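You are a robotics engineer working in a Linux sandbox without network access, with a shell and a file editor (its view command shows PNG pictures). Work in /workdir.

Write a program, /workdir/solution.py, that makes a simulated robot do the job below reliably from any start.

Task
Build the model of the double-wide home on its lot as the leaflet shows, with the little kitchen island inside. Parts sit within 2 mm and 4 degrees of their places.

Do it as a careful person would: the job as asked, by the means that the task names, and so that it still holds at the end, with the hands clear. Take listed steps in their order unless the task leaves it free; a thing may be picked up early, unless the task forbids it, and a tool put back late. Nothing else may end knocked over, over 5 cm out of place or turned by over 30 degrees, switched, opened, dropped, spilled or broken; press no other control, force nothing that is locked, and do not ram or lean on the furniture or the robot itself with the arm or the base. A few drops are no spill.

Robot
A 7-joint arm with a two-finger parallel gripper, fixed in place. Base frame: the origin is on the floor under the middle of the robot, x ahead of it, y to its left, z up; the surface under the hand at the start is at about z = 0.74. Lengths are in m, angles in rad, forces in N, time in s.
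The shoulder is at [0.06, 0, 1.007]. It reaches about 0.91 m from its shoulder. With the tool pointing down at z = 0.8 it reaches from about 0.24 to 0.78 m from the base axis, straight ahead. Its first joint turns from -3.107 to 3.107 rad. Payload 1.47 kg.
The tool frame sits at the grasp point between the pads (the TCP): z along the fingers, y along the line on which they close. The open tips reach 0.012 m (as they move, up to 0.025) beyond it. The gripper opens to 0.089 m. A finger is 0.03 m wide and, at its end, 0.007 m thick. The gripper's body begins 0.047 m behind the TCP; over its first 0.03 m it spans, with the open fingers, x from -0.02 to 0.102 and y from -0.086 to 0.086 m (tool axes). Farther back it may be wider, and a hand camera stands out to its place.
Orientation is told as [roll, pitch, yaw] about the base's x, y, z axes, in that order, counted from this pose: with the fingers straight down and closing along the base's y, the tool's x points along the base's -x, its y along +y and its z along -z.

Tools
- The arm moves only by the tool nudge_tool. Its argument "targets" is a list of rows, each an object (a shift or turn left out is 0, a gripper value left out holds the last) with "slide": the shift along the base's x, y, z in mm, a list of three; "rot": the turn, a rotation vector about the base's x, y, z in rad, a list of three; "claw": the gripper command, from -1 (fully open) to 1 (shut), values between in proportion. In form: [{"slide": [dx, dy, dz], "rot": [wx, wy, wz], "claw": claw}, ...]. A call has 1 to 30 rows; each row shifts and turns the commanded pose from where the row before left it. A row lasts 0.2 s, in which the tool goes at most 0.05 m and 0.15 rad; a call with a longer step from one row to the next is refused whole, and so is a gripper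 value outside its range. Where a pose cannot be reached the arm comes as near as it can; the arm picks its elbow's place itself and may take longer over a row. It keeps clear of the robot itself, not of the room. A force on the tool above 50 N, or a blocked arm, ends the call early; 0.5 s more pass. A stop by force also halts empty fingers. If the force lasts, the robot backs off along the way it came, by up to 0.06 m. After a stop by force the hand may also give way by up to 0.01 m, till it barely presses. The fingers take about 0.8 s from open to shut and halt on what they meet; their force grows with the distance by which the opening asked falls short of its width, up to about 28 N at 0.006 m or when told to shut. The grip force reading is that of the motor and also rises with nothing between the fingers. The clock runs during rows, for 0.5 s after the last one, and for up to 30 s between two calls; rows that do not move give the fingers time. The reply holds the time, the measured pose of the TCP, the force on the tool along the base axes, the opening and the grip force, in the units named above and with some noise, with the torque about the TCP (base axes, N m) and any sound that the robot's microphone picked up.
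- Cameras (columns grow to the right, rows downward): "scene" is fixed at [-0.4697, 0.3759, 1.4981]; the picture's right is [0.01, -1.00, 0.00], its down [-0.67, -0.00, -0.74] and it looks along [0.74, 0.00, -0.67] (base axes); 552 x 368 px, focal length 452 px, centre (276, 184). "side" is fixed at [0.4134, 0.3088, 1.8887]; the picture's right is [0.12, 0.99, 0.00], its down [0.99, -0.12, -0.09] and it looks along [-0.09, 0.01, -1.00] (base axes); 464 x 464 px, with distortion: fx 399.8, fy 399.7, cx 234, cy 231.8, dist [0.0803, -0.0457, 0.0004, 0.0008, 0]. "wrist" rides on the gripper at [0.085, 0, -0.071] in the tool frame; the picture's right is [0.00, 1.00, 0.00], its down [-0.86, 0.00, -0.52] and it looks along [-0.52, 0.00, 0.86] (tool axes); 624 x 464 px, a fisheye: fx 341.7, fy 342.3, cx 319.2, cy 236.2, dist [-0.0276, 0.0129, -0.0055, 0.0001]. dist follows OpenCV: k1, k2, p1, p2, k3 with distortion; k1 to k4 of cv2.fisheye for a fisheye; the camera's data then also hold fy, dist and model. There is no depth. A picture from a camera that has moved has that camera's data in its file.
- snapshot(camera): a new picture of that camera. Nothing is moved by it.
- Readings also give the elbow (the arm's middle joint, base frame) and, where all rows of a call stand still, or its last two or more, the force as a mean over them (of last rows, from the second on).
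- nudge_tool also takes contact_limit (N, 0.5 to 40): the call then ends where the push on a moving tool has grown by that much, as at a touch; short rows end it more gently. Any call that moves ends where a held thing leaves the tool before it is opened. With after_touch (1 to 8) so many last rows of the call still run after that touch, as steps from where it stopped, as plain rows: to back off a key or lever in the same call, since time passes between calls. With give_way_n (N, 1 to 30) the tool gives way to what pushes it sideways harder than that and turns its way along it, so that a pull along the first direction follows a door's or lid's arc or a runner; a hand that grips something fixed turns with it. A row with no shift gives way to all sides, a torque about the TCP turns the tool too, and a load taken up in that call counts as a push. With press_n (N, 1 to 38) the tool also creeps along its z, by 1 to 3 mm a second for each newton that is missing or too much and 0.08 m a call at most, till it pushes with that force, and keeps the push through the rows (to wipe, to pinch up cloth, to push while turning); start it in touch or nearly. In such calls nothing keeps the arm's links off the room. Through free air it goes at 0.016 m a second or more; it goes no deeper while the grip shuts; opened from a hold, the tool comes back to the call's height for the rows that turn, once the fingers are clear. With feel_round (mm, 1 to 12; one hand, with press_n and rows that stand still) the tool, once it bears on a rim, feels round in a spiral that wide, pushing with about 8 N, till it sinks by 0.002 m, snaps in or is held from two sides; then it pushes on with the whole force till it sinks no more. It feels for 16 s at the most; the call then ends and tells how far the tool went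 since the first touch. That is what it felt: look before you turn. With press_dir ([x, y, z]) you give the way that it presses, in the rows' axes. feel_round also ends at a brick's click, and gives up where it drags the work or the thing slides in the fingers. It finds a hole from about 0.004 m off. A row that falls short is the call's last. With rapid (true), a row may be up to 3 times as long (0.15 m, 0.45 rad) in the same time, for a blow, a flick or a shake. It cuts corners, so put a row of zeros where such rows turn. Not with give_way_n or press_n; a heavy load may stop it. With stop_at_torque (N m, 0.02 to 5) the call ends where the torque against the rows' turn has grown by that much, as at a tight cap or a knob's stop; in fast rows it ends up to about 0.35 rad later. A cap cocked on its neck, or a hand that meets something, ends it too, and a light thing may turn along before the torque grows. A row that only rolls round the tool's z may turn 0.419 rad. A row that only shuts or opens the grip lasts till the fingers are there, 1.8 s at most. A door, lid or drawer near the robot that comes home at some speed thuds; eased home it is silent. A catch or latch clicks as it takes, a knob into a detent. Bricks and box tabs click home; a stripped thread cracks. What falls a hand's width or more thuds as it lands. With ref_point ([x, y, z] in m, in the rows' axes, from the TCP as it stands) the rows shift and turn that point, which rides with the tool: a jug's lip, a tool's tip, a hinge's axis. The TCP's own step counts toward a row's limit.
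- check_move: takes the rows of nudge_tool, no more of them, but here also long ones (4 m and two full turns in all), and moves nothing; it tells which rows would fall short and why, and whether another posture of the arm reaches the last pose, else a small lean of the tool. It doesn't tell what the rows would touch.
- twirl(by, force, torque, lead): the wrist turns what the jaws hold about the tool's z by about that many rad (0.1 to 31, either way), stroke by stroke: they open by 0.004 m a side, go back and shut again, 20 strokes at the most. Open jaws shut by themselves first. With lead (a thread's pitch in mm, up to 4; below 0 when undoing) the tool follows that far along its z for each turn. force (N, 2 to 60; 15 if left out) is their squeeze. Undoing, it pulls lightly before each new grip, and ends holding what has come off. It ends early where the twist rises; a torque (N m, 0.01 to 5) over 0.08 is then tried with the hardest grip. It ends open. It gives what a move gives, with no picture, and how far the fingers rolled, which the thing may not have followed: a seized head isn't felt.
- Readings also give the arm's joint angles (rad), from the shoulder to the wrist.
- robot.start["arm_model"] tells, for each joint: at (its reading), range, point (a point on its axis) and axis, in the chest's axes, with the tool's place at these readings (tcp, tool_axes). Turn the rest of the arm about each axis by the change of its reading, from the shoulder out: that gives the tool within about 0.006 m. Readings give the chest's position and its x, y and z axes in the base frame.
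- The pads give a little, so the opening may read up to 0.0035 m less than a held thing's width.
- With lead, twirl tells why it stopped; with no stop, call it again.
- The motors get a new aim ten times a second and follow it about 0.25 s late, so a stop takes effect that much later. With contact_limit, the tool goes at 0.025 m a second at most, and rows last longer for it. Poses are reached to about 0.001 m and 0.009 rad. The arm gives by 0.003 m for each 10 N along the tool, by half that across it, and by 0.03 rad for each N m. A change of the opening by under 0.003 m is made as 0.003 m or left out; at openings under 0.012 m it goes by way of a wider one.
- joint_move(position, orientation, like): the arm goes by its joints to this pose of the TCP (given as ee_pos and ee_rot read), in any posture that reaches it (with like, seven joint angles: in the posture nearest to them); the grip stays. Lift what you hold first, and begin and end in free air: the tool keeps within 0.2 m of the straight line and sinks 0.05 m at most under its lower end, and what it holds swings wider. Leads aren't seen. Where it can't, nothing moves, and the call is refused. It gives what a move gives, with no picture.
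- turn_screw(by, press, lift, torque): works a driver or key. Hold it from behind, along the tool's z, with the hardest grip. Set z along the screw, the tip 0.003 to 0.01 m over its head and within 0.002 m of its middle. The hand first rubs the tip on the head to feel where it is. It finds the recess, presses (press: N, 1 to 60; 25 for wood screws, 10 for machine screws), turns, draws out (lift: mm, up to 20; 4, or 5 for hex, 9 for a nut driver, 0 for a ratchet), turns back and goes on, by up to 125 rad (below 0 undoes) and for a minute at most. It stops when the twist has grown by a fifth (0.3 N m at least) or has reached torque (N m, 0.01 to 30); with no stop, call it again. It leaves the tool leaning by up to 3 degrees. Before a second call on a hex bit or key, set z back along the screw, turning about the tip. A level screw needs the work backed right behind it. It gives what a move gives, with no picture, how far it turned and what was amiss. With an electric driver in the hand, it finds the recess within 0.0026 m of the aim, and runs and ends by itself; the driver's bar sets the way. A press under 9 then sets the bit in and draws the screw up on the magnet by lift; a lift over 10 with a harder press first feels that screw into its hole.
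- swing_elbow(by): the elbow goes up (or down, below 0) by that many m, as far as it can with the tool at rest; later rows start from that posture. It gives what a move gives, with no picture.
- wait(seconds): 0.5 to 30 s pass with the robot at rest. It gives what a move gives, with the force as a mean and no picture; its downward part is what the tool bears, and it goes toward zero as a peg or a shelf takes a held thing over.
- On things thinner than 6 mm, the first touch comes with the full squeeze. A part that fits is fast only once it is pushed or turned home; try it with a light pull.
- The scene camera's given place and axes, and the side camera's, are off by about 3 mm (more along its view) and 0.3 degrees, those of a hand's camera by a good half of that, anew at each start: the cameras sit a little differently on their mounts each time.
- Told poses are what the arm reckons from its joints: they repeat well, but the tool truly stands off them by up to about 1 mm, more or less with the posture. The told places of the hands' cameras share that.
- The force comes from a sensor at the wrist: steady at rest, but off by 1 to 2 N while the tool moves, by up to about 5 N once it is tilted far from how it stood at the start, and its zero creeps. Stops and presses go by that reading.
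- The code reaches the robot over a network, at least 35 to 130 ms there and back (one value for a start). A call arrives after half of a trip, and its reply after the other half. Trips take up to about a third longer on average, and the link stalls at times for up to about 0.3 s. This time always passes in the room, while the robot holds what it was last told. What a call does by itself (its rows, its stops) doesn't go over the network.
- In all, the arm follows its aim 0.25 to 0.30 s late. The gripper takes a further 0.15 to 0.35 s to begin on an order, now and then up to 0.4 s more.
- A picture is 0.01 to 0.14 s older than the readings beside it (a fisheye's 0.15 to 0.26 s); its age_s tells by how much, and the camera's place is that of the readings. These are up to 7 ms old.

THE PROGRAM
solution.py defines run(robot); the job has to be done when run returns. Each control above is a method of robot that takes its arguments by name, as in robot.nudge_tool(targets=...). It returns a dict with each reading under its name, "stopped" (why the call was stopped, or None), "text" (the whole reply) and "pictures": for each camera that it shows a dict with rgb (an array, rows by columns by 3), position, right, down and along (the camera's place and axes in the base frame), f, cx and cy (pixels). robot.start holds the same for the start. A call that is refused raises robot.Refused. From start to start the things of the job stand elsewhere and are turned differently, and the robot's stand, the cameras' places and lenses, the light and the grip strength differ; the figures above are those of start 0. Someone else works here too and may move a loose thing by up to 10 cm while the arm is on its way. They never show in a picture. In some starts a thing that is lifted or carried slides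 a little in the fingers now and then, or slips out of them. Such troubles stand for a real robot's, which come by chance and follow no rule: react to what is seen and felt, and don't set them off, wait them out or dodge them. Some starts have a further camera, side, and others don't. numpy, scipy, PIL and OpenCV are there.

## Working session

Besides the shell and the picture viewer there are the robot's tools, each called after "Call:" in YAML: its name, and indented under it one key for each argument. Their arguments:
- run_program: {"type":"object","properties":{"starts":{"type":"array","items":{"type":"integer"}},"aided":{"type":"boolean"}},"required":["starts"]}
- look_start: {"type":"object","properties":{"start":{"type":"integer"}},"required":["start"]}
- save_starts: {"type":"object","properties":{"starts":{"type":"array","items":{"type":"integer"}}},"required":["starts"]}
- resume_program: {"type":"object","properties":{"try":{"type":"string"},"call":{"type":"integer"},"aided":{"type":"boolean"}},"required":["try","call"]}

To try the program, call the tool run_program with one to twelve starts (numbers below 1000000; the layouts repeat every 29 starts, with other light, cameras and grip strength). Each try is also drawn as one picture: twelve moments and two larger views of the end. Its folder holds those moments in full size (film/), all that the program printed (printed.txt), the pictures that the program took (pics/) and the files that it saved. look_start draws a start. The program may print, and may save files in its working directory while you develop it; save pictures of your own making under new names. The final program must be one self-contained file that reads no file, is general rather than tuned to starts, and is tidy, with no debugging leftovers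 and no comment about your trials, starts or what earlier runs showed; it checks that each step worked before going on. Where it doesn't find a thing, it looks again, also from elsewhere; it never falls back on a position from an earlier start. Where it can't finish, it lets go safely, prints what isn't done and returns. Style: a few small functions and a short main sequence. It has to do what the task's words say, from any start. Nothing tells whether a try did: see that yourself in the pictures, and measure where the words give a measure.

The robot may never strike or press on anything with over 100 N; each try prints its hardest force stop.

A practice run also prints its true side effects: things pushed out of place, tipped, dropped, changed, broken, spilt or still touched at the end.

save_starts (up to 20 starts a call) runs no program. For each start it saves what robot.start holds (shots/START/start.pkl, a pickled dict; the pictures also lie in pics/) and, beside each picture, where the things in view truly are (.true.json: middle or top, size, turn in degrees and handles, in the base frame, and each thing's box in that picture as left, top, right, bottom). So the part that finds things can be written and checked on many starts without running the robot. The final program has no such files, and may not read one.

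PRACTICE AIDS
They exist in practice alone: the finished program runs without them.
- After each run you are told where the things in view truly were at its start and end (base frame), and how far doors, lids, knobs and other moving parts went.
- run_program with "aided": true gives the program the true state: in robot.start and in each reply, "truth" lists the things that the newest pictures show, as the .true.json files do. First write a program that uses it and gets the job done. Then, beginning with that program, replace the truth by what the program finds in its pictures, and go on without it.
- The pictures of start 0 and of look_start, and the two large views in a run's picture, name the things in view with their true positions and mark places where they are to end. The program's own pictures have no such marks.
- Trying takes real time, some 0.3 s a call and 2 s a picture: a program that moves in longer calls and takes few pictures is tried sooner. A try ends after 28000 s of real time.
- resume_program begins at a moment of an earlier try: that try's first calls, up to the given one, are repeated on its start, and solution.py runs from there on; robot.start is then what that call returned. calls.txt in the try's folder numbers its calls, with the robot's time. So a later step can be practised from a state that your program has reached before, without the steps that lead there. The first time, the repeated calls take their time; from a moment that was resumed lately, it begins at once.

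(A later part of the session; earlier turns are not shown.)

```bash
cd /workdir; cat src/00_head.py src/10_geometry.py src/20_kit.py
```

```text
"""Builds the model of the double-wide home on its lot, in the order of the leaflet.

Every part is known by its shape and is found and measured by its edges in the wrist camera's
pictures. Lengths are in mm, and poses are 4x4 matrices in the base frame unless said otherwise.
"""
import contextlib
import heapq
import itertools

import cv2
import numpy as np
from numpy.linalg import inv, norm
from scipy.optimize import least_squares
from scipy.spatial import ConvexHull
from scipy.spatial.transform import Rotation

TABLE = 740.0


class Failed(Exception):
    """A step did not work out."""
# ---------------------------------------------------------------- geometry

def frame(p=(0, 0, 0), R=np.eye(3)):
    T = np.eye(4)
    T[:3, :3], T[:3, 3] = R, p
    return T


def twist(v):
    """The pose given by a shift and a rotation vector."""
    return frame(v[:3], Rotation.from_rotvec(v[3:]).as_matrix())


def untwist(T):
    return np.r_[T[:3, 3], Rotation.from_matrix(T[:3, :3]).as_rotvec()]


def flat(x=0, y=0, z=0, yaw=0):
    return twist([x, y, z, 0, 0, yaw])


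def pitched(angle):
    return twist([0, 0, 0, 0, angle, 0])


def apply(T, P):
    return P @ T[:3, :3].T + T[:3, 3]


def unit(v):
    return v / (norm(v, axis=-1, keepdims=True) + 1e-12)


def heading(T):
    return np.arctan2(T[1, 0], T[0, 0])


def box(x0, x1, y0, y1, z0, z1):
    return np.array(list(itertools.product((x0, x1), (y0, y1), (z0, z1))), float)


def block(x, y, z0, z1):
    return box(-x, x, -y, y, z0, z1)


def bar(x0, x1, *section):
    """A bar along x with the given (y, z) cross-section."""
    return np.array([(x, y, z) for x in (x0, x1) for y, z in section], float)


def ring(x, y, z, r, n=20):
    a = np.arange(n) * 2 * np.pi / n
    return np.stack([x + r * np.cos(a), y + r * np.sin(a), np.full(n, z)], 1)


def lathe(x, y, *profile):
    """An upright round body with the given (z, radius) profile."""
    return np.vstack([ring(x, y, z, r) for z, r in profile])


def outline(z, *corners):
    return np.array([(x, y, z) for x, y in corners], float)


def stripe(x0, x1, y, z):
    return np.linspace((x0, y, z), (x1, y, z), 7)


class Solid:
    """The convex body round some corners."""

    def __init__(self, corners):
        hull = ConvexHull(corners)
        faces = hull.equations
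        self.planes = faces[np.unique(faces.round(4) + 0.0, axis=0, return_index=True)[1]]
        self.low, self.high, self.middle = corners.min(0), corners.max(0), corners.mean(0)
        self.radius = norm(corners - self.middle, axis=1).max()
        self.edges = [(corners[tri[k - 1]], corners[tri[k - 2]], faces[f, :3], faces[beside[k], :3])
                      for f, (tri, beside) in enumerate(zip(hull.simplices, hull.neighbors)) for k in range(3)
                      if beside[k] > f and faces[f, :3] @ faces[beside[k], :3] < 0.9995]

    def distance(self, P):
        """How far the points are outside, at least."""
        Q = np.ascontiguousarray(P.reshape(-1, 3).T)
        by_planes = (self.planes[:, :3] @ Q + self.planes[:, 3:]).max(0)
        by_box = norm(Q - Q.clip(self.low[:, None], self.high[:, None]), axis=0)
        return np.where(by_box > 0, np.maximum(by_planes, by_box), by_planes).reshape(P.shape[:-1])

    def hides(self, P, eye, shrink):
        """Which of the lines from the points to the eye pass through the body."""
        hidden = norm(np.cross(unit(P - eye), self.middle - eye), axis=1) < self.radius - shrink
        start = P[hidden] @ self.planes[:, :3].T + self.planes[:, 3] + shrink
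        rate = (eye - P[hidden]) @ self.planes[:, :3].T + 1e-9
        cross = -start / rate
        hidden[hidden] = np.where(rate < 0, cross, 0).max(1, initial=0) < np.where(rate > 0, cross, 1).min(1, initial=1)
        return hidden


class Shape:
    """Convex solids, outlines drawn on them and stripes of known tint, with sample points along all edges.

    A sighting of it counts from the score sure on.
    """

    def __init__(self, solids, outlines=(), paint=(), step=2.0, sure=0.48):
        self.solids, self.paint, self.sure = [Solid(corners) for corners in solids], paint, sure
        self.corners = np.vstack(solids)
        self.low, self.high = self.corners.min(0), self.corners.max(0)
        edges = [edge for solid in self.solids for edge in solid.edges]
        for line in outlines:
            normal = unit(np.cross(line, np.roll(line, -1, 0)).sum(0))
            edges += [(p, q, normal, normal) for p, q in zip(line, np.roll(line, -1, 0))]
        rows, run = [], 0.0
        for p, q, a, b in edges:
            n, run = divmod(run + norm(q - p) / step, 1)
            rows += [(p + (q - p) * (k + 0.5) / n, unit(q - p), a, b) for k in range(int(n))]
        P, D, a, b = np.moveaxis(np.array(rows), 1, 0)
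        cos = (a * b).sum(1, keepdims=True)
        sides = unit(a - cos * b) - b / 2, unit(b - cos * a) - a / 2, unit(a + b)
        filled = sum(self.distance(P + 0.2 * side) < 0 for side in sides)
        real = (cos[:, 0] > 0.9999) | (filled == 0) | (filled == 2)
        self.points, self.along, self.faces = P[real], D[real], np.stack([a, b])[:, real]
        self.round = ((cos > 0.9) & (cos < 0.9999))[real, 0]
        self.hollow = (filled == 2)[real] & ~self.round

    def distance(self, P):
        return np.min([solid.distance(P) for solid in self.solids], 0)

    def hides(self, P, eye, shrink=0.15):
        return np.any([solid.hides(P, eye, shrink) for solid in self.solids], 0)

    def seen_from(self, eye):
        """Which edge points show from there. Round surfaces show only their outline."""
        a, b = (unit(eye - self.points) * self.faces).sum(-1)
        seen = np.where(self.round, a * b < 0, (np.maximum(a, b) > 0.05) | self.hollow)
        seen[seen] = ~self.hides(self.points[seen], eye)
        return seen


class Thing:
    """Something with a shape and, once it is found, a pose. It looks the same when it is turned by turn."""

    def __init__(self, name, shape, pose=None, turn=2 * np.pi):
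        self.name, self.shape, self.pose, self.turn = name, shape, pose, turn


def obstacle(pose, *solids):
    return Thing('obstacle', Shape(solids, step=500), pose)


def clearance(centres, radii, things, enough=15.0):
    """How far each set of balls keeps from the things, up to enough."""
    Q = np.ascontiguousarray(centres.reshape(-1, 3).T)
    radii = np.broadcast_to(radii, centres.shape[:-1]).ravel()
    gap = np.full(len(radii), enough)
    for thing in things:
        back = inv(thing.pose)
        P = back[:3, :3] @ Q + back[:3, 3:]
        near = np.maximum(thing.shape.low[:, None] - P, P - thing.shape.high[:, None]).max(0) < radii + gap
        if near.any():
            gap[near] = np.minimum(gap[near], thing.shape.distance(P[:, near].T) - radii[near])
    return gap.reshape(centres.shape[:-1]).min(-1)


def overlap(a, b):
    return any(clearance(apply(one.pose, np.vstack([one.shape.points, *(solid.middle for solid in one.shape.solids)])), 0, [other]) < -1
               for one, other in ((a, b), (b, a)))
# ---------------------------------------------------------------- the kit
# A part's frame has its origin in the middle of its underside and x along its length.
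# A tint is the logarithm of red / green, blue / green and brightness, against the lot's concrete.

CONCRETE, GRASS, BLACK, SLATE = (0, 0, 0), (-0.3, -0.46, -0.5), (0, 0.07, -1), (-0.02, 0.1, -0.7)
GREY, CREAM, SAND, BRICK = (-0.03, 0.03, 0.1), (0.02, -0.05, 0.05), (0.06, -0.15, 0.2), (0.58, -0.12, -0.5)
PINE, TEAL, LEAF = (-0.29, -0.09, -0.8), (-0.19, 0.03, -0.6), (-0.5, -0.58, -1)
RED, OAK, TAUPE = (0.8, 0.02, -0.55), (0.14, -0.14, -0.3), (0.14, -0.1, -0.45)


def peg(x, y, z0, z1, r):
    return lathe(x, y, (z0, r), (z1 - 0.45 * r, r), (z1, 0.55 * r))


def lot_shape():
    pegs = [peg(x, y, 11, 30, 2.9) for x in (-70, 70) for y in (12.25, 67.5)] + [peg(-106, -65.6, 11, 19.5, 2.9)]
    pegs += [peg(x + side * apart, y, 11, 19.2, 2.0) for side in (-1, 1)
             for x, apart, y in ((30, 12, -36.6), (30, 9, -64.1), (-45.3, 13, -85.75))]
    concrete = outline(11.75, (103.2, 97.8), (-103.2, 97.8), (-103.2, -19), (-1.85, -19), (-1.85, -59.7), (14, -59.7),
                       (14, -106.7), (46, -106.7), (46, -59.7), (61.85, -59.7), (61.85, -19), (103.2, -19))
    driveway = outline(11.75, (111, -106.7), (141, -106.7), (141, 59), (111, 59))
    paint = [(GRASS, stripe(-135, -15, -40, 11.3)), (GRASS, outline(11.3, *itertools.product((70, 85, 100), (-40, -90))))]
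    return Shape([block(144.3, 106.7, 0, 11.2)] + pegs, [concrete, driveway], paint, step=3, sure=0.45)


def leaflet_shape():
    def on_board(*spots):
        return np.array([(x, 0.1673 * z - 47.2, z) for x, z in spots])
    paint = [(CONCRETE, on_board(*itertools.product((x,), range(10, 100, 20)))) for x in (-205, 50, 190)]
    board = bar(-210, 210, (-47, 0), (-46, 0), (3.2, 300), (4.2, 300))
    return Shape([board], [on_board((78, 14), (170, 14), (170, 81), (78, 81))], paint, step=5, sure=0.5)


def chassis_shape():
    rails = [box(-98, 98, 18 * side, 23 * side, 0, 12) for side in (-1, 1)]
    bars = [box(x0, x1, -18, 18, 0, 12) for x0, x1 in ((-98, -94), (-78, -62), (-6, 6), (62, 78), (94, 98))]
    paint = [(BLACK, stripe(-90, 90, y, 12)) for y in (-20.5, 20.5)]
    paint += [(BLACK, outline(12, *itertools.product((-70, 0, 70), (-10, 10))))]
    return Shape(rails + bars, [ring(x, 0, 12, 3.35) for x in (-70, 70)], paint, sure=0.44)


def section_shape(tint, doorway, fittings):
    """The doorway, from one x to another, is in the marriage wall at +y."""
    walls = [box(-100, 100, -27.4, -24.4, 5, 40), box(-100, doorway[0], 24.4, 27.4, 5, 40),
             box(doorway[1], 100, 24.4, 27.4, 5, 40)]
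    walls += [box(x0, x1, -24.4, 24.4, 5, top) for x0, x1, top in ((-100, -97, 40), (-2, 2, 33), (97, 100, 40))]
    paint = [(tint, stripe(*doorway, y, 40) * [side, 1, 1]) for side, y in ((1, -25.9), (-1, -25.9), (-1, 25.9))]
    return Shape([block(100, 27.4, 0, 5)] + walls + fittings, [ring(x, 0, 5, 3.35) for x in (-70, 70)], paint)


def roof_shape(tint, x, y, top, outlines=()):
    """The high edge is at +y, and the cooler or chimney measures 2x by 2y."""
    plug = np.vstack([block(96.5, 24, 3.3, 6), block(94.3, 21.8, 0, 0)])
    slope = bar(-101, 101, (-31, 6), (-31, 9.8), (21.5, 22.8), (21.5, 6))
    gables = [bar(101 * side, 104 * side, (-31, 6), (-31, 9.8), (27.5, 24.2), (27.5, 6)) for side in (-1, 1)]
    solids = [plug, slope, box(-101, 101, 21.5, 27.5, 6, 8), box(-x, x, -6 - y, y - 6, 12, top)] + gables
    paint = [(SLATE, stripe(20, 90, -5, 16.3)), (SLATE, stripe(-90, -20, -5, 16.3))]
    return Shape(solids, outlines, paint + [(tint, outline(top, *itertools.product((-5.3, 5.3), (-11, -6, -1))))])


def ridge_shape():
    keel = bar(-100.3, 100.3, (-5.6, 14.3), (5.6, 14.3), (-5.6, 3), (5.6, 3), (-3.4, 0), (3.4, 0))
    cap = bar(-100.3, 100.3, (-9, 14.3), (9, 14.3), (-9, 22), (9, 22), (-3, 24.4), (3, 24.4))
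    paint = [(PINE, stripe(x0, x1, 0, 24.5)) for x0, x1 in ((-97, -85), (-70, 70), (85, 97))]
    return Shape([keel, cap], paint=paint)


def island_shape():
    solids = [block(16.95, 5.95, 0, 11.5), block(17.95, 6.45, 11.5, 13)]
    return Shape(solids, paint=[(TAUPE, stripe(-14, 14, 0, 13))], step=1, sure=0.54)


def stairway_shape():
    steps = [box(-15, 15, y0, y1, 0, top) for y0, y1, top in ((0.1, 11.9, 12), (-5.9, 0.1, 8), (-11.9, -5.9, 4))]
    paint = [(GREY, stripe(-4, 4, 5, 12)), (GREY, stripe(-12, 12, -9, 4))]
    return Shape(steps, [ring(x, 5.1, 12, 2.5) for x in (-9, 9)], paint, step=1.5)


def porch_shape():
    holes = [(x, y) for x in (-24, 24) for y in (-12, 12)] + [(-12, 0), (12, 0)]
    paint = [(OAK, stripe(-18, 18, y, 16)) for y in (-13, 13)]
    return Shape([block(28.9, 19.95, 0, 16)], [ring(x, y, 16, 2.4) for x, y in holes], paint, step=1.5)


def canopy_shape():
    posts = [lathe(x, y, (0, 1.25), (1, 2.1), (47.5, 2.1)) for x in (-24, 24) for y in (-12, 12)]
    paint = [(TEAL, stripe(-22, 22, y, 56)) for y in (-9, 9)]
    return Shape([block(27.7, 15.25, 47.5, 56)] + posts, paint=paint, step=1.5, sure=0.42)


def sign_shape():
    label = np.array([(-20.2, -2.8, 10.3), (20.2, -2.8, 10.3), (20.2, -2.8, 27.4), (-20.2, -2.8, 27.4)])
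    solids = [block(21, 7, 0, 8.5), block(21, 2.8, 8.5, 36)]
    return Shape(solids, [label, label * [-1, -1, 1]], [(RED, stripe(-18, 18, 0, 36))], step=1.5)


def tree_shape():
    crown = lathe(0, 0, (23.3, 15.8), (26, 17.8), (49, 17.8), (65, 11.8), (76, 0.8))
    solids = [lathe(0, 0, (0, 16), (10, 14.7)), lathe(0, 0, (10, 4.5), (23.3, 4.5)), crown]
    return Shape(solids, paint=[(LEAF, ring(0, 0, 66, 10.9, 10))], sure=0.35)


class Part(Thing):
    """A part of the kit, which has its seat (x, y, z, yaw) on its holder.

    Each hold is a place (x, y, z) between the pads, the heading of the line on which they close and the width there.
    The part is aimed at its seat from the height hover, after it has come down aside of it in the lot's y.
    """

    def __init__(self, name, shape, holder, seat, holds, hover, aside=0.0, turn=2 * np.pi):
        super().__init__(name, shape, None, turn)
        self.holder, self.seat, self.holds, self.hover, self.aside = holder, flat(*seat), holds, hover, aside

    def seats(self):
        return [self.holder.pose @ self.seat @ flat(yaw=yaw) for yaw in np.arange(0, 6.28, self.turn)]


def kit(lot):
    """The parts in the order of the leaflet's steps."""
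    half, chassis = np.pi, chassis_shape()
    crossbar, partition = [((0, 0, 8), 0, 12)], [((0, 0, 27), 0, 4)]
    grey = Part('grey section', section_shape(GREY, (12, 75), [box(4, 60, -24.4, -15.4, 5, 17.1)]),
                lot, (0, 67.5, 24, half), partition, 11)
    cream = Part('cream section', section_shape(CREAM, (-75, -12), [peg(x, 0, 5, 10, 1.8) for x in (-50, -30)]),
                 lot, (0, 12.25, 24), partition, 11, -4)
    flue = outline(36, (-4, -10), (4, -10), (4, -2), (-4, -2))
    porch = Part('porch', porch_shape(), lot, (30, -36.6, 12), [((0, 0, 9), 0, 57.8), ((0, 0, 9), half / 2, 40)], 12, -6, half)
    return [
        Part('back chassis', chassis, lot, (0, 67.5, 12), crossbar, 23, turn=half),
        Part('front chassis', chassis, lot, (0, 12.25, 12), crossbar, 23, turn=half),
        grey,
        cream,
        Part('island', island_shape(), cream, (-40, 0, 5), [((0, 0, 8), 0, 35.9), ((0, 0, 8), half / 2, 12.9)], 39, turn=half),
        Part('chimney roof', roof_shape(BRICK, 7, 7, 36, [flue]), grey, (0, 0, 34), [((0, -6, 29), 0, 14)], 11),
        Part('cooler roof', roof_shape(SAND, 9, 8, 31), cream, (0, 0, 34), [((0, -6, 27), 0, 18)], 11, -4),
        Part('ridge cap', ridge_shape(), lot, (0, 39.9, 66.3), [((x, 0, 20), half / 2, 18) for x in (-22, 22)], 21, turn=half),
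        porch,
        Part('stairway', stairway_shape(), lot, (30, -69.2, 12), [((0, 2, 7), 0, 30), ((0, 0, 4), half / 2, 23.8)], 12, -4),
        Part('canopy', canopy_shape(), porch, (0, 0, 10), [((0, 0, 52), 0, 55.4), ((0, 0, 52), half / 2, 30.6)], 11, -4, half),
        Part('sign', sign_shape(), lot, (-45.3, -85.75, 12), [((0, 0, 24), 0, 42), ((0, 0, 28), half / 2, 5.6)], 12, turn=half),
        Part('tree', tree_shape(), lot, (-106, -65.6, 12), [((0, 0, 38), k * half / 6, 35.6) for k in range(6)], 13, turn=half / 6),
    ]
```

```bash
cd /workdir; cat src/30_vision.py
```

```text
# ---------------------------------------------------------------- seeing

def camera_pose(shot):
    axes = Rotation.from_matrix(np.stack([shot['right'], shot['down'], shot['along']], 1))
    return frame(1000 * np.array(shot['position']), axes.as_matrix())


class Picture:
    """A picture of the wrist camera, with the hand that stood in it."""

    def __init__(self, shot, tool, opening, correction, white):
        self.told = camera_pose(shot)
        self.pose, self.tool, self.hand = self.told @ correction, tool, hand_shape(opening)
        self.image, self.white = shot['rgb'].astype(np.float32), white
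        self.centre, self.focal = np.array([shot['cx'], shot['cy']]), np.array([shot['f'], shot['fy']])
        self.lens = np.r_[shot['dist'][::-1], 1]
        rows = cv2.blur(self.image, (1, 3))
        self.grain = 1 + 1.5 * np.median(norm(rows[:, 1:] - rows[:, :-1], axis=2))

    def project(self, P, pose=None):
        x, y, z = np.moveaxis(apply(inv(self.pose if pose is None else pose), P), -1, 0)
        r = np.hypot(x, y) + 1e-9
        angle = np.minimum(np.arctan2(r, z), 1.5)
        return self.centre + self.focal * np.stack([x, y], -1) * (angle * np.polyval(self.lens, angle ** 2) / r)[..., None]

    def sample(self, uv):
        spots = uv.astype(np.float32).reshape(len(uv), -1, 2)
        return cv2.remap(self.image, spots, None, cv2.INTER_CUBIC, borderMode=cv2.BORDER_REPLICATE).reshape(*uv.shape[:-1], 3)

    def likeness(self, colours, tint):
        """How well colours of this picture agree with a tint, from 0 to 1."""
        r, g, b = np.moveaxis(np.log(np.maximum(colours, 1) / self.white), -1, 0)
        noise = 0.6 * self.grain / (self.white.mean() * np.exp(tint[2]))
        spread = [0.06 + noise + 0.25 * abs(tint[0]), 0.06 + noise + 0.25 * abs(tint[1]), 0.55]
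        return np.exp(-0.5 * (((np.stack([r - g, b - g, (r + g + b) / 3], -1) - tint) / spread) ** 2).sum(-1))

    def paint(self, thing, others):
        """For each of the thing's tinted stripes, the summed likeness of the spots that show, and their number."""
        sums = []
        for tint, spots in thing.shape.paint:
            P = apply(thing.pose, spots)
            seen = self.shows(P, [other for other in others if other is not thing] + [thing])
            colours = self.sample(self.project(P)[:, None] + ring(0, 0, 0, 0.8, 6)[:, :2]).mean(1)
            sums.append((self.likeness(colours, tint)[seen].sum(), seen.sum()))
        return np.array(sums)

    def shows(self, P, things=()):
        """Which points lie in the picture, hidden neither by the hand nor by the things."""
        uv, eye = self.project(P), self.pose[:3, 3]
        seen = ((uv > 6) & (uv < np.array(self.image.shape[1::-1]) - 7)).all(1) & (norm((uv - self.centre) / self.focal, axis=1) < 1.02)
        for solid in self.hand:
            seen[seen] = ~solid.hides(apply(inv(self.tool), P[seen]), apply(inv(self.tool), eye), -2.5)
        for thing in things:
            seen[seen] = ~thing.shape.hides(apply(inv(thing.pose), P[seen]), apply(inv(thing.pose), eye))
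        return seen

    def edges(self, things, others):
        """The points of the things' edges that show, and the edges' directions there."""
        found = []
        for thing in things:
            seen = thing.shape.seen_from(apply(inv(thing.pose), self.pose[:3, 3]))
            P, D = apply(thing.pose, thing.shape.points[seen]), thing.shape.along[seen] @ thing.pose[:3, :3].T
            seen = self.shows(P, [other for other in (*things, *others) if other is not thing])
            found.append((P[seen], D[seen]))
        return [np.vstack(column) for column in zip(*found)]

    def across(self, P, D):
        """Where edge points fall in the picture, and the directions across the edges."""
        uv = self.project(P)
        return uv, unit(self.project(P + 0.1 * D) - uv)[:, ::-1] * [1, -1]

    def profiles(self, uv, normal, reach):
        """At every half pixel across edges, up to reach: the change of colour, and how clearly it is an edge's."""
        offsets = np.arange(-2 * reach - 1, 2 * reach + 2) / 2
        beside = normal[:, None, None, ::-1] * [1, -1] * np.array([-1.5, 0, 1.5])[:, None]
        colours = self.sample(uv[:, None, None] + offsets[:, None, None] * normal[:, None, None] + beside)
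        slopes = norm((colours[:, 2:] - colours[:, :-2]).mean(2), axis=2)
        askew = norm(colours[:, 1:-1, 2] - colours[:, 1:-1, 0], axis=2)
        peaks = slopes >= cv2.dilate(slopes, np.ones((1, 3), np.uint8))
        return slopes, peaks * slopes ** 4 / (slopes ** 4 + (self.grain ** 2 + 0.5 * askew ** 2) ** 2)

    def leverage(self, P, uv, normal, pivot):
        """By how many pixels edge points cross their edges per unit twist of the pivot."""
        moved = [self.project(apply(pivot @ twist(1e-4 * axis) @ inv(pivot), P)) for axis in np.eye(6)]
        return 1e4 * ((np.array(moved) - uv) * normal).sum(2).T

    def support(self, things, others):
        """The share of the things' visible edge points that the picture bears out, and their number."""
        P, D = self.edges(things, others)
        if not len(P):
            return 0.0, 0
        crests = self.profiles(*self.across(P, D), 1)[1]
        return (crests * [0.5, 1, 1, 1, 0.5]).max(1).sum() / (len(P) + 5), len(P)

    def guess(self, P, D, slack, pivot):
        """Of many twists within the slack, the one that puts most edge points on edges of the picture."""
        uv, normal = self.across(P, D)
        levers, reach = self.leverage(P, uv, normal, pivot), 40
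        crests = self.profiles(uv, normal, reach)[1]
        pixels = np.sqrt(((levers * slack) ** 2).sum(1).mean())
        random, best = np.random.default_rng(0), np.zeros((1, 6))
        for spread in (1, 0.3, 0.1):
            tries = np.vstack([best, random.choice(best, 1500) + spread * slack * random.normal(size=(1500, 6))])
            soft = cv2.GaussianBlur(crests, (0, 1), max(1.2, 0.4 * pixels * spread))
            at = (2 * (tries @ levers.T + reach)).round().astype(int).clip(0, 4 * reach)
            scores = soft[np.arange(len(P)), at].mean(1) * np.exp(-0.005 * ((tries / slack) ** 2).sum(1))
            best = tries[np.argsort(-scores)[:25]]
        return best[0]

    def refinement(self, P, D, slack, pivot, offset):
        """The twist that draws edge points to the nearest edges, for a pivot that is off its prior by offset."""
        uv, normal = self.across(P, D)
        (slopes, crests), rows = self.profiles(uv, normal, 2), np.arange(len(P))
        crests = crests[:, 1:-1] * np.exp(-np.arange(-3, 4) ** 2 / 8)
        k = crests.argmax(1)
        a, b, c = (slopes[rows, k + j] for j in range(3))
        off = (k - 3) / 2 + np.clip((a - c) / np.minimum(a - 2 * b + c, -1e-6), -1, 1) / 4
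        levers = self.leverage(P, uv, normal, pivot)
        weighted = levers.T * crests[rows, k] / (1 + 4 * off ** 2)
        return np.linalg.solve(weighted @ levers + np.diag(slack ** -2), weighted @ off - offset / slack ** 2)

    def fit(self, things, slack, others, pivot=None):
        """Moves the things as one till their edges lie on those of the picture, and returns their support.

        The slack tells how far they may be off, as a twist of the pivot.
        """
        start = pivot = things[0].pose if pivot is None else pivot
        for step in range(5):
            P, D = self.edges(things, others)
            if len(P) < 10:
                return 0.0, len(P)
            if step == 0:
                every = len(P) // 300 + 1
                change = self.guess(P[::every], D[::every], np.array(slack), pivot)
            else:
                change = self.refinement(P, D, np.array(slack), pivot, untwist(inv(start) @ pivot))
            for thing in things:
                thing.pose = pivot @ twist(change) @ inv(pivot) @ thing.pose
            pivot = pivot @ twist(change)
        return self.support(things, others)


class PlanView:
    """A picture as seen from straight above, in which shapes are looked for by their level edges and their paint."""

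    CELLS, BORDER = 260, 100

    def __init__(self, picture, known):
        self.picture, self.known, self.levels, self.maps = picture, known, {}, {}
        eye, axis = picture.pose[:3, 3], picture.pose[:3, 2]
        self.cell = (eye[2] - TABLE) / 100
        ticks = (np.arange(self.CELLS) - self.CELLS / 2) * self.cell
        self.grid = np.stack(np.meshgrid(ticks, ticks, indexing='ij'), -1) + eye[:2] + axis[:2] * (eye[2] - TABLE)

    def level(self, z):
        """The picture laid onto this height, three pixels to a cell, and which cells show."""
        if z not in self.levels:
            P = np.dstack([self.grid, np.full(self.grid.shape[:2], TABLE + z)])
            image = self.picture.sample(cv2.resize(self.picture.project(P), None, fx=3, fy=3))
            self.levels[z] = image, self.picture.shows(P.reshape(-1, 3), self.known).reshape(P.shape[:2])
        return self.levels[z]

    def evidence(self, z, tint=None):
        """Maps of how well each cell at this height shows the tint, or else an edge in each of eight directions."""
        key = 4 * round(z / 4), tint
        if key not in self.maps:
            image, seen = self.level(key[0])
            if tint:
                maps = [self.picture.likeness(cv2.blur(image, (2, 2)), tint).astype(np.float32)]
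            else:
                gy, gx = (cv2.Sobel(image, cv2.CV_32F, *order, scale=1 / 8) for order in ((1, 0), (0, 1)))
                xx, yy, xy = (np.einsum('ijk,ijk->ij', a, b) for a, b in ((gx, gx), (gy, gy), (gx, gy)))
                scale = 1 / (xx + yy + self.picture.grain ** 2 / 2)
                maps = [np.maximum(((yy - xx) * cos - 2 * xy * sin) * scale, 0) ** 2
                        for cos, sin in ring(0, 0, 0, 1, 8)[:, :2].tolist()]
            maps = [cv2.blur(cv2.dilate(one, np.ones((3, 3), np.uint8)), (3, 3))[1::3, 1::3] for one in maps]
            self.maps[key] = [np.pad(np.where(seen, 100 * one, 20).astype(np.int16), self.BORDER) for one in maps]
        return self.maps[key]

    def gather(self, maps, P):
        """For each cell, the mean of the maps at these offsets from it."""
        total = np.zeros((self.CELLS, self.CELLS), np.int16)
        for one, (i, j) in zip(maps, (P[:, :2] / self.cell).round().astype(int) + self.BORDER):
            total += one[i:i + self.CELLS, j:j + self.CELLS]
        return total * np.float32(0.01 / len(P))

    def candidates(self, shape, rest, turn):
        """Scores and places (x, y, yaw up to turn) at which a shape may rest on the table in this way."""
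        above = shape.seen_from(apply(inv(rest), np.array([0, 0, 1e4]))) & ~shape.hollow
        P, D = apply(rest, shape.points[above]), shape.along[above] @ rest[:3, :3].T
        keep = np.random.default_rng(0).permutation(np.flatnonzero((abs(D[:, 2]) < 0.3) & (P[:, 2] < 100)))[:70]
        P, directions = P[keep], np.arctan2(D[keep, 1], D[keep, 0])
        edges = [self.evidence(z) for z in P[:, 2]]
        spots = [(tint, spot) for tint, stripe in shape.paint for spot in apply(rest, stripe)]
        paints, Q = [self.evidence(spot[2], tint)[0] for tint, spot in spots], np.array([spot for _, spot in spots])
        peaks = []
        for yaw in np.arange(0, turn, min(1.3 * self.cell / norm(P[:, :2], axis=1).max(), 0.15)):
            turned = [maps[round((direction + yaw) * 8 / np.pi) % 8] for maps, direction in zip(edges, directions)]
            score = (0.05 + self.gather(turned, apply(flat(yaw=yaw), P))) * self.gather(paints, apply(flat(yaw=yaw), Q))
            tops = (score >= cv2.dilate(score, np.ones((9, 9), np.uint8))) & (score > max(0.06, 0.4 * score.max()))
            peaks += [(score[i, j], *self.grid[i, j], yaw) for i, j in np.argwhere(tops)]
        return peaks


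def distinct(peaks, shape, turn, count):
    """The best few of the candidates that are not the same one over again."""
    chosen, length = [], shape.high[0]
    for _, x, y, yaw in sorted(peaks, reverse=True):
        same = [np.hypot(x - u, y - v) < 8 + 0.2 * length and abs((yaw - w + turn / 2) % turn - turn / 2) * length < 12
                for u, v, w in chosen]
        if not any(same):
            chosen.append((x, y, yaw))
        if len(chosen) == count:
            break
    return chosen


def on_table(thing, shift):
    """The slack of a thing that lies within about shift of its pose, and the level pivot that it refers to."""
    length = thing.shape.high[0]
    return (shift * (1 + length / 80), shift, 0.7, 0.003, 0.003, shift / length), flat(*thing.pose[:3, 3], heading(thing.pose))


def judge(thing, pictures, others):
    """Fits the thing to the picture that shows most of it, and scores it by its edges and paint in several."""
    counts = [len(picture.edges([thing], others)[0]) / norm(picture.pose[:3, 3] - thing.pose[:3, 3]) for picture in pictures]
    edges, paint = np.array([0, 0.06 * len(thing.shape.points)]), np.array([0.3, 1])
    for rank, k in enumerate(np.argsort(counts)[::-1][:3]):
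        probe = Thing(thing.name, thing.shape, thing.pose) if rank else thing
        slack, pivot = on_table(probe, 1 if rank else 3.5)
        support, count = pictures[k].fit([probe], slack, others, pivot)
        edges, paint = edges + (support * count, count), paint + pictures[k].paint(probe, others)
    return edges[0] / edges[1] * (paint[:, 0] / paint[:, 1]).min() ** 0.4


def identify(things, pictures, known, allowed):
    """Gives a pose to those of the things that the pictures show, the clearest sightings first."""
    kinds = {thing.shape: thing for thing in things}
    peaks = {shape: [] for shape in kinds}
    for picture in pictures:
        view = PlanView(picture, known)
        for shape, thing in kinds.items():
            peaks[shape] += [peak for peak in view.candidates(shape, np.eye(4), thing.turn) if allowed(np.array(peak[1:3]))]
    sightings = []
    for shape, thing in kinds.items():
        for x, y, yaw in distinct(peaks[shape], shape, thing.turn, 8 + 24 // len(kinds)):
            seen = Thing(thing.name, shape, flat(x, y, TABLE, yaw))
            sightings.append((judge(seen, pictures, known), seen))
    known = list(known)
    for score, seen in sorted(sightings, key=lambda sighting: -sighting[0]):
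        wanted = [thing for thing in things if thing.shape is seen.shape and thing not in known]
        if wanted and score > seen.shape.sure and not any(overlap(seen, other) for other in known):
            wanted[0].pose = seen.pose
            known.append(wanted[0])


def calibrate(lot, pictures, others):
    """How the camera truly sits on the hand, from pictures of the lot taken from several sides."""
    sightings = []
    for picture in pictures:
        seen = Thing(lot.name, lot.shape, lot.pose)
        if picture.fit([seen], (3, 3, 3, 0.01, 0.01, 0.02), others)[0] > 0.5:
            P = picture.edges([seen], others)[0][::10]
            sightings.append((picture, apply(inv(seen.pose), P), picture.project(P)))

    def errors(v):
        pose = lot.pose @ flat(v[0], v[1], TABLE - lot.pose[2, 3], v[2])
        pixels = [picture.project(apply(pose, P), picture.told @ twist(v[3:])) - uv for picture, P, uv in sightings]
        return np.r_[np.ravel(np.vstack(pixels or [0])) / 4, v / [20, 20, 0.1, 2, 2, 2, 0.004, 0.004, 0.004]]

    v = least_squares(errors, np.zeros(9), x_scale='jac').x
    lot.pose = lot.pose @ flat(v[0], v[1], TABLE - lot.pose[2, 3], v[2])
    return twist(v[3:])
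```

```bash
cd /workdir; cat src/40_arm.py src/50_plan.py
```

```text
# ---------------------------------------------------------------- the arm

SHOULDER = np.array([60.0, 0.0, 1007.0])
LINKS = [(0, 0, 0), (-90, 0, 0), (90, 0, 293), (90, 52.5, 0), (90, 77.5, 342.5), (90, 0, 0), (-90, 76, 247)]
JOINT_LOW = np.array([-3.0, -1.98, -3.0, 0.0, -3.0, -1.6, -3.0])
JOINT_HIGH = np.array([3.0, 2.0, 3.0, 3.11, 3.0, 3.05, 3.0])
DOWN = np.diag([-1.0, 1.0, -1.0, 1.0])
WIDEST = 88.8
MAST = np.array([-100.0, 170.0])
POLE = obstacle(np.eye(4), lathe(*MAST, (TABLE, 62), (1700, 62)))
COLUMN = obstacle(np.eye(4), lathe(*SHOULDER[:2], (TABLE, 72), (1060, 72)))


def about(axis, angle):
    """Rotation matrices about x (0) or z (2), for one angle or many."""
    c, s = np.cos(angle), np.sin(angle)
    o, l = 0 * c, 0 * c + 1
    rows = [l, o, o, o, c, -s, o, s, c] if axis == 0 else [c, -s, o, s, c, o, o, o, l]
    return np.stack(rows, -1).reshape(*np.shape(angle), 3, 3)


def link_frames(q):
    """Origin and axes of each link, the tool last, for one posture or many."""
    p, R, frames = SHOULDER, np.eye(3), []
    for i, (turn, a, d) in enumerate(LINKS):
        p = p + R[..., 0] * a
        R = R @ about(0, np.radians(turn)) @ about(2, np.pi - q[..., i] if i == 3 else q[..., i])
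        p = p + R[..., 2] * d
        frames.append((p, R))
    return frames


def tool_at(q):
    return frame(*link_frames(q)[6])


def postures(tool):
    """Joint angles that give this tool pose, in closed form for many angles of the last joint."""
    q7 = np.tile(np.linspace(-2.99, 2.99, 300), 2)
    square = about(0, np.pi / 2)
    R6 = tool[:3, :3] @ about(2, -q7) @ square
    v = np.einsum('nji,nj->ni', R6, SHOULDER - tool[:3, 3] + 247 * tool[:3, 2] + 76 * R6[:, :, 0])
    upper, fore = np.hypot(52.5, 293), np.hypot(77.5, 342.5)
    with np.errstate(invalid='ignore'):
        q4 = np.arccos((upper ** 2 + fore ** 2 - (v * v).sum(1)) / (2 * upper * fore))
        q4 -= np.arctan2(52.5, 293) + np.arctan2(77.5, 342.5)
        v5 = (about(2, -q4) @ [-52.5, -293, 0] - [77.5, -342.5, 0]) @ square
        q6 = np.arcsin(v5[:, 2] / np.hypot(v[:, 0], v[:, 1]))
    q6 = np.r_[q6[:300], np.pi - q6[300:]] - np.arctan2(v[:, 1], v[:, 0])
    R56 = square @ about(2, q6)
    u = np.einsum('nij,nj->ni', R56, v)
    q5 = np.arctan2(v5[:, 1], v5[:, 0]) - np.arctan2(u[:, 1], u[:, 0])
    R3 = R6 @ np.swapaxes(square @ about(2, q4) @ square @ about(2, q5) @ R56, 1, 2)
    q1, q3 = np.arctan2(R3[:, 1, 2], R3[:, 0, 2]), np.arctan2(R3[:, 2, 1], -R3[:, 2, 0])
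    q2 = np.arccos(np.clip(R3[:, 2, 2], -1, 1))
    q = np.vstack([np.stack([q1 + k * np.pi, q2 * (1 - 2 * k), q3 + k * np.pi, np.pi - q4, q5, q6, q7], 1) for k in (0, 1)])
    q = (q + np.pi) % (2 * np.pi) - np.pi
    return q[((q > JOINT_LOW) & (q < JOINT_HIGH)).all(1)]


def awkwardness(q):
    """Zero for an arm that lies in one upright plane, with its joints far from their ends and its elbow off the mast."""
    from_mast = norm(link_frames(q)[3][0][..., :2] - MAST, axis=-1)
    return (abs(q[..., 2]) + 0.4 * abs(q[..., 4]) + 2 * np.maximum(abs(q[..., [4, 6]]) - [1.4, 2.85], 0).sum(-1)
            + 3 * np.maximum(abs(q[..., 3] - 1.65) - 1.25, 0) + 0.03 * np.maximum(175 - from_mast, 0))


def tip(opening):
    """How far the finger tips reach beyond the tool frame."""
    return np.sqrt(55 ** 2 - (opening / 2 - 9) ** 2) - 29.9


def hand_balls(*openings):
    """Balls (x, y, z, radius) in the tool frame that fill the fingers at these openings, the gripper and the camera."""
    side = [(0, 24, -102, 34), (0, 12, -135, 40)]
    for opening in openings:
        half, end = opening / 2, tip(opening)
        side += [(x, half + r, end - up, r) for up, r in ((3, 3.5), (9, 4.4), (17, 5.2), (26, 6.2), (36, 7.2))
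                 for x in np.linspace(r - 15.5, 15.5 - r, 5)]
        side += [(x, half + 12, end - 48, 12) for x in (-7, 7)] + [(0, half + 17, end - 66, 19), (0, half + 29, end - 64, 13)]
    middle = [(88, 0, -76, 20), (55, 0, -92, 16), (-44, 0, -108, 28), (0, 0, -180, 45), (0, 0, -240, 55)]
    return np.vstack([side, np.array(side) * [1, -1, 1, 1], middle])


def hand_shape(opening):
    """What may hide things from the wrist camera, in the tool frame."""
    y, z = opening / 2, tip(opening)
    solids = [box(-38, 38, -52, 52, -150, -62)]
    for side in (1, -1):
        solids.append(bar(-16, 16, (y, z), (y + 8, z), (y, z - 42), (y + 20, z - 42)) * [1, side, 1])
        solids.append(bar(-19, 19, (y + 2, z - 36), (y + 20, z - 36), (y + 36, z - 58), (y + 30, z - 72),
                          (10, -90), (10, -70)) * [1, side, 1])
    return [Solid(corners) for corners in solids]


def forearm_room(q, obstacles):
    """How far the forearm keeps from the obstacles and the mast in each posture."""
    frames = link_frames(q)
    (elbow, _), (wrist, _) = frames[3], frames[5]
    return clearance(elbow[:, None] + (wrist - elbow)[:, None] * np.linspace(0, 1, 6)[:, None], 72, [POLE, *obstacles])


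def room(q, balls, obstacles):
    """How far the forearm and these balls at the tool keep from the obstacles and the robot's stand in each posture."""
    p, R = link_frames(q)[6]
    hand = p[:, None] + balls[:, :3] @ np.swapaxes(R, 1, 2)
    return np.minimum(clearance(hand, balls[:, 3], [POLE, COLUMN, *obstacles]), forearm_room(q, obstacles))


def posture(tool, obstacles, like=None):
    """The handiest posture for a tool pose that has room and is near to like; None if there is none."""
    q = postures(tool)
    cost = awkwardness(q) + (0 if like is None else 2 * np.maximum(abs(q - like).max(1, initial=0) - 0.7, 0))
    q, cost = q[cost < 3], cost[cost < 3]
    gap = forearm_room(q, obstacles)
    return q[np.where(gap > 5, cost - gap / 50, np.inf).argmin()] if (gap > 5).any() else None


def between(a, b, step):
    """Postures from a to b such that no part of the arm goes much more than step from one to the next."""
    n = int(abs(b - a) @ [600, 600, 400, 400, 250, 250, 130] / step) + 2
    return a + (b - a) * np.linspace(0, 1, n)[:, None]


def route(start, goal, balls, obstacles):
    """The lowest chain of postures from start to goal whose straight links keep clear, or None."""
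    stops = [start, goal]
    for q in (start, goal):
        tool = tool_at(q)
        inward = unit(np.r_[SHOULDER[:2] - tool[:2, 3], 0])
        for up, back in itertools.product((0, 30, 70, 140, 260), (0, 70, 150, 250)):
            stops.append(posture(frame(inward * back + [0, 0, up]) @ tool, obstacles, q) if up or back else None)
    stops = np.array([q for q in stops if q is not None])
    places, gaps = link_frames(stops)[6][0], room(stops, balls, obstacles)
    margin = min(12, *(gaps[:2] - 1))
    queue, done = [(0.0, 0.0, [0])], set()
    while queue:
        _, cost, path = heapq.heappop(queue)
        here = path[-1]
        if here in done or len(path) > 1 and room(between(*stops[path[-2:]], 12), balls, obstacles).min() < margin:
            continue
        if here == 1:
            return stops[path]
        done.add(here)
        for k in np.flatnonzero(gaps > margin):
            more = cost + 40 + norm(places[k] - places[here]) + 2 * abs(places[k, 2] - places[here, 2])
            heapq.heappush(queue, (more + norm(places[k] - places[1]), more, path + [k]))
    return None


class Arm:
    """The robot's controls in mm and poses, with the latest readings and the pose that the tool is aimed at."""

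    def __init__(self, robot):
        self.robot, self.aim, self.width = robot, None, 0.0
        self.note(robot.start)

    def note(self, reply):
        """Takes in the readings. The width is that of what the fingers are meant to hold."""
        turn = Rotation.from_euler('xyz', reply['ee_rot']).as_matrix()
        self.tool = frame(1000 * np.array(reply['ee_pos']), turn) @ DOWN
        self.q = np.array(reply['joint angles'])
        self.opening = 1000 * reply['opening']
        self.stopped = reply.get('stopped')
        if self.aim is None or self.stopped or norm((self.aim - self.tool)[:3, 3]) > 5:
            self.aim = self.tool
        if self.width and (self.opening < self.width / 2 or 'left the tool' in (self.stopped or '')):
            self.width = 0.0
            raise Failed('it slipped out of the fingers')

    def swing(self, q):
        """Goes by the joints to this posture."""
        tool = tool_at(q)
        angles = Rotation.from_matrix((tool @ DOWN)[:3, :3]).as_euler('xyz')
        try:
            reply = self.robot.joint_move(position=(tool[:3, 3] / 1000).tolist(), orientation=angles.tolist(), like=q.tolist())
        except self.robot.Refused as refusal:
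            raise Failed('the arm refuses the move') from refusal
        self.aim = tool
        self.note(reply)
        if self.stopped:
            raise Failed('the arm was stopped on its way')

    def slide(self, goal, step=25.0, **limits):
        """Goes straight to this tool pose, by rows of at most step."""
        shift = goal[:3, 3] - self.aim[:3, 3]
        turn = Rotation.from_matrix(goal[:3, :3] @ self.aim[:3, :3].T).as_rotvec()
        n = int(np.clip(np.ceil(max(norm(shift) / step, norm(turn) / 0.1)), 1, 30))
        self.aim = goal
        self.note(self.robot.nudge_tool(targets=[{'slide': (shift / n).tolist(), 'rot': (turn / n).tolist()}] * n, **limits))

    def settle(self, goal):
        """Goes to a tool pose near by, as exactly as the arm can."""
        self.slide(goal, 2)
        for _ in range(2):
            miss = (self.tool - goal)[:2, 3]
            if norm(miss) > 0.5:
                self.aim = flat(*(0.6 * miss)) @ self.aim
                self.slide(goal)

    def rise(self, height, step=25.0):
        self.slide(flat(z=height) @ self.aim, step)

    def open(self, opening):
        self.width = 0.0
        self.note(self.robot.nudge_tool(targets=[{'claw': float(np.clip(1 - 2 * opening / WIDEST, -1, 1))}]))

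    def picture(self):
        self.note(self.robot.wait(seconds=0.5))
        return self.robot.snapshot(camera='wrist')['pictures']['wrist']
# ---------------------------------------------------------------- choosing a grip

SPARE = 10.0
CRUISE = 115.0


def slab(height):
    """The table with a layer of this height on it."""
    return obstacle(flat(z=TABLE), block(2000, 2000, -100, height))


def placed(tools, balls):
    """The centres of the tool's balls for many poses of it."""
    return tools[:, None, :3, 3] + balls[:, :3] @ np.swapaxes(tools[:, :3, :3], 1, 2)


def aloft(tool, balls):
    """The tool raised till all its balls are at cruising height."""
    return flat(z=TABLE + CRUISE - (apply(tool, balls[:, :3])[:, 2] - balls[:, 3]).min()) @ tool


def load_balls(part, grip):
    """Balls on a part's edges, in the frame of the tool that holds it."""
    P = apply(inv(grip), part.shape.points[::len(part.shape.points) // 80])
    return np.c_[P, np.full(len(P), 2.0)]


def grips(part):
    """The ways to hold a part where it lies: tool poses in its frame, widths and costs. Deep, central grips are best."""
    found = []
    for centre, yaw, width in part.holds:
        ways = itertools.product((0, np.pi), np.arange(-18, 18) * np.pi / 18, (0, -4, 4, -9, 9, -16, 16, -24, 24), range(-2, 17, 2))
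        flip, pitch, shift, depth = np.array(list(ways)).T
        tools = np.tile(DOWN, (len(flip), 1, 1))
        tools[:, :3, :3] = Rotation.from_euler('yz', np.c_[pitch, flip + yaw + np.pi / 2]).as_matrix() @ DOWN[:3, :3]
        tools[:, :3, 3] = centre + tools[:, :3, 0] * shift[:, None] + tools[:, :3, 2] * (depth - tip(width))[:, None]
        keep = (part.pose @ tools)[:, 2, 2] < -0.6
        tools, shift = tools[keep], shift[keep]
        pad = np.array(list(itertools.product(range(-12, 13, 4), (width / 2 - 1.2, 1.2 - width / 2), range(1, 24, 2))))
        touching = part.shape.distance(placed(tools, pad * [1, 1, -1] + [0, 0, tip(width)])) < 0
        area, overlap = 4 * touching.sum(1), (touching * pad[:, 2]).max(1)
        cost = abs(shift) / 12 - np.log(area.clip(25, 250) / 250) / 2 + (19 - overlap).clip(0) / 15 + (width < 6) / 2
        found.append((tools[area > 25], np.full((area > 25).sum(), width), cost[area > 25]))
    return [np.concatenate(column) for column in zip(*found)]


def lean(tools):
    return np.arccos(np.clip(-tools[..., 2, 2], -1, 1))


def snugness(tools, widths, part):
    """The cost of how near the open hand comes to the part that it is to hold."""
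    gap = np.zeros(len(tools))
    for width in set(widths):
        balls = hand_balls(width + SPARE, width + 5)
        gap[widths == width] = clearance(placed(part.pose @ tools[widths == width], balls), balls[:, 3], [part], 3.0)
    return np.where(gap > 1.2, (2.2 - gap).clip(0), np.inf)


def difficulty(tools, widths, things):
    """The cost of bringing the hand down to each of these poses among the things; infinite where it does not fit."""
    gap = np.where(lean(tools) < 0.96, 15.0, 0)
    for width in set(widths):
        balls = hand_balls(width + SPARE, width + 5)
        for height in (0, 12, 30, 60, 100):
            todo = (widths == width) & (gap > 1)
            if todo.any():
                centres = placed(tools[todo], balls) + [0, 0, height]
                gap[todo] = np.minimum(gap[todo], clearance(centres, balls[:, 3] * 1.15, things))
    return 2.5 * lean(tools) + np.where(gap > 1, 1.2 / gap.clip(1), np.inf)


def approach(tool, balls, obstacles):
    """The postures above this tool pose and at it, or None if the arm does not get there."""
    low = posture(tool, obstacles)
    high = None if low is None else posture(aloft(tool, balls), obstacles, low)
    return None if high is None or room(np.array([high, low]), balls, []).min() < 8 else np.array([high, low])


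def plan(part, goals, things, shunned=()):
    """The best grip, as (cost, tool pose in the part's frame, width, goal), to take the part to one of the goals."""
    tools, widths, costs = grips(part)
    for tool in shunned:
        costs += 1.5 * (norm(tools[:, :3, :3] - tool[:3, :3], axis=(1, 2)) < 0.3)
    things = [slab(0)] + [thing for thing in things if thing is not part]
    least = costs + 2.5 * (lean(part.pose @ tools) + np.min([lean(goal @ tools) for goal in goals], 0))
    best, strains = (np.inf, None, None, None), {}

    def strain(place, k):
        key = place.tobytes(), tools[k, :3, :3].round(2).tobytes()
        if key not in strains:
            q = approach(place @ tools[k], np.vstack([load_balls(part, tools[k]), hand_balls(widths[k])]), things)
            strains[key] = np.inf if q is None else awkwardness(q).max()
        return strains[key]

    for batch in np.array_split(np.argsort(least), len(least) // 100 + 1):
        batch = batch[least[batch] < best[0]]
        taking = costs[batch] + snugness(tools[batch], widths[batch], part) + difficulty(part.pose @ tools[batch], widths[batch], things)
        batch, taking = batch[taking < best[0]], taking[taking < best[0]]
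        for goal in goals:
            for k, cost in zip(batch, taking + difficulty(goal @ tools[batch], widths[batch], things)):
                for place in (part.pose, goal):
                    cost += strain(place, k) if cost < best[0] else 0
                if cost < best[0]:
                    best = cost, tools[k], widths[k], goal
    return best
```

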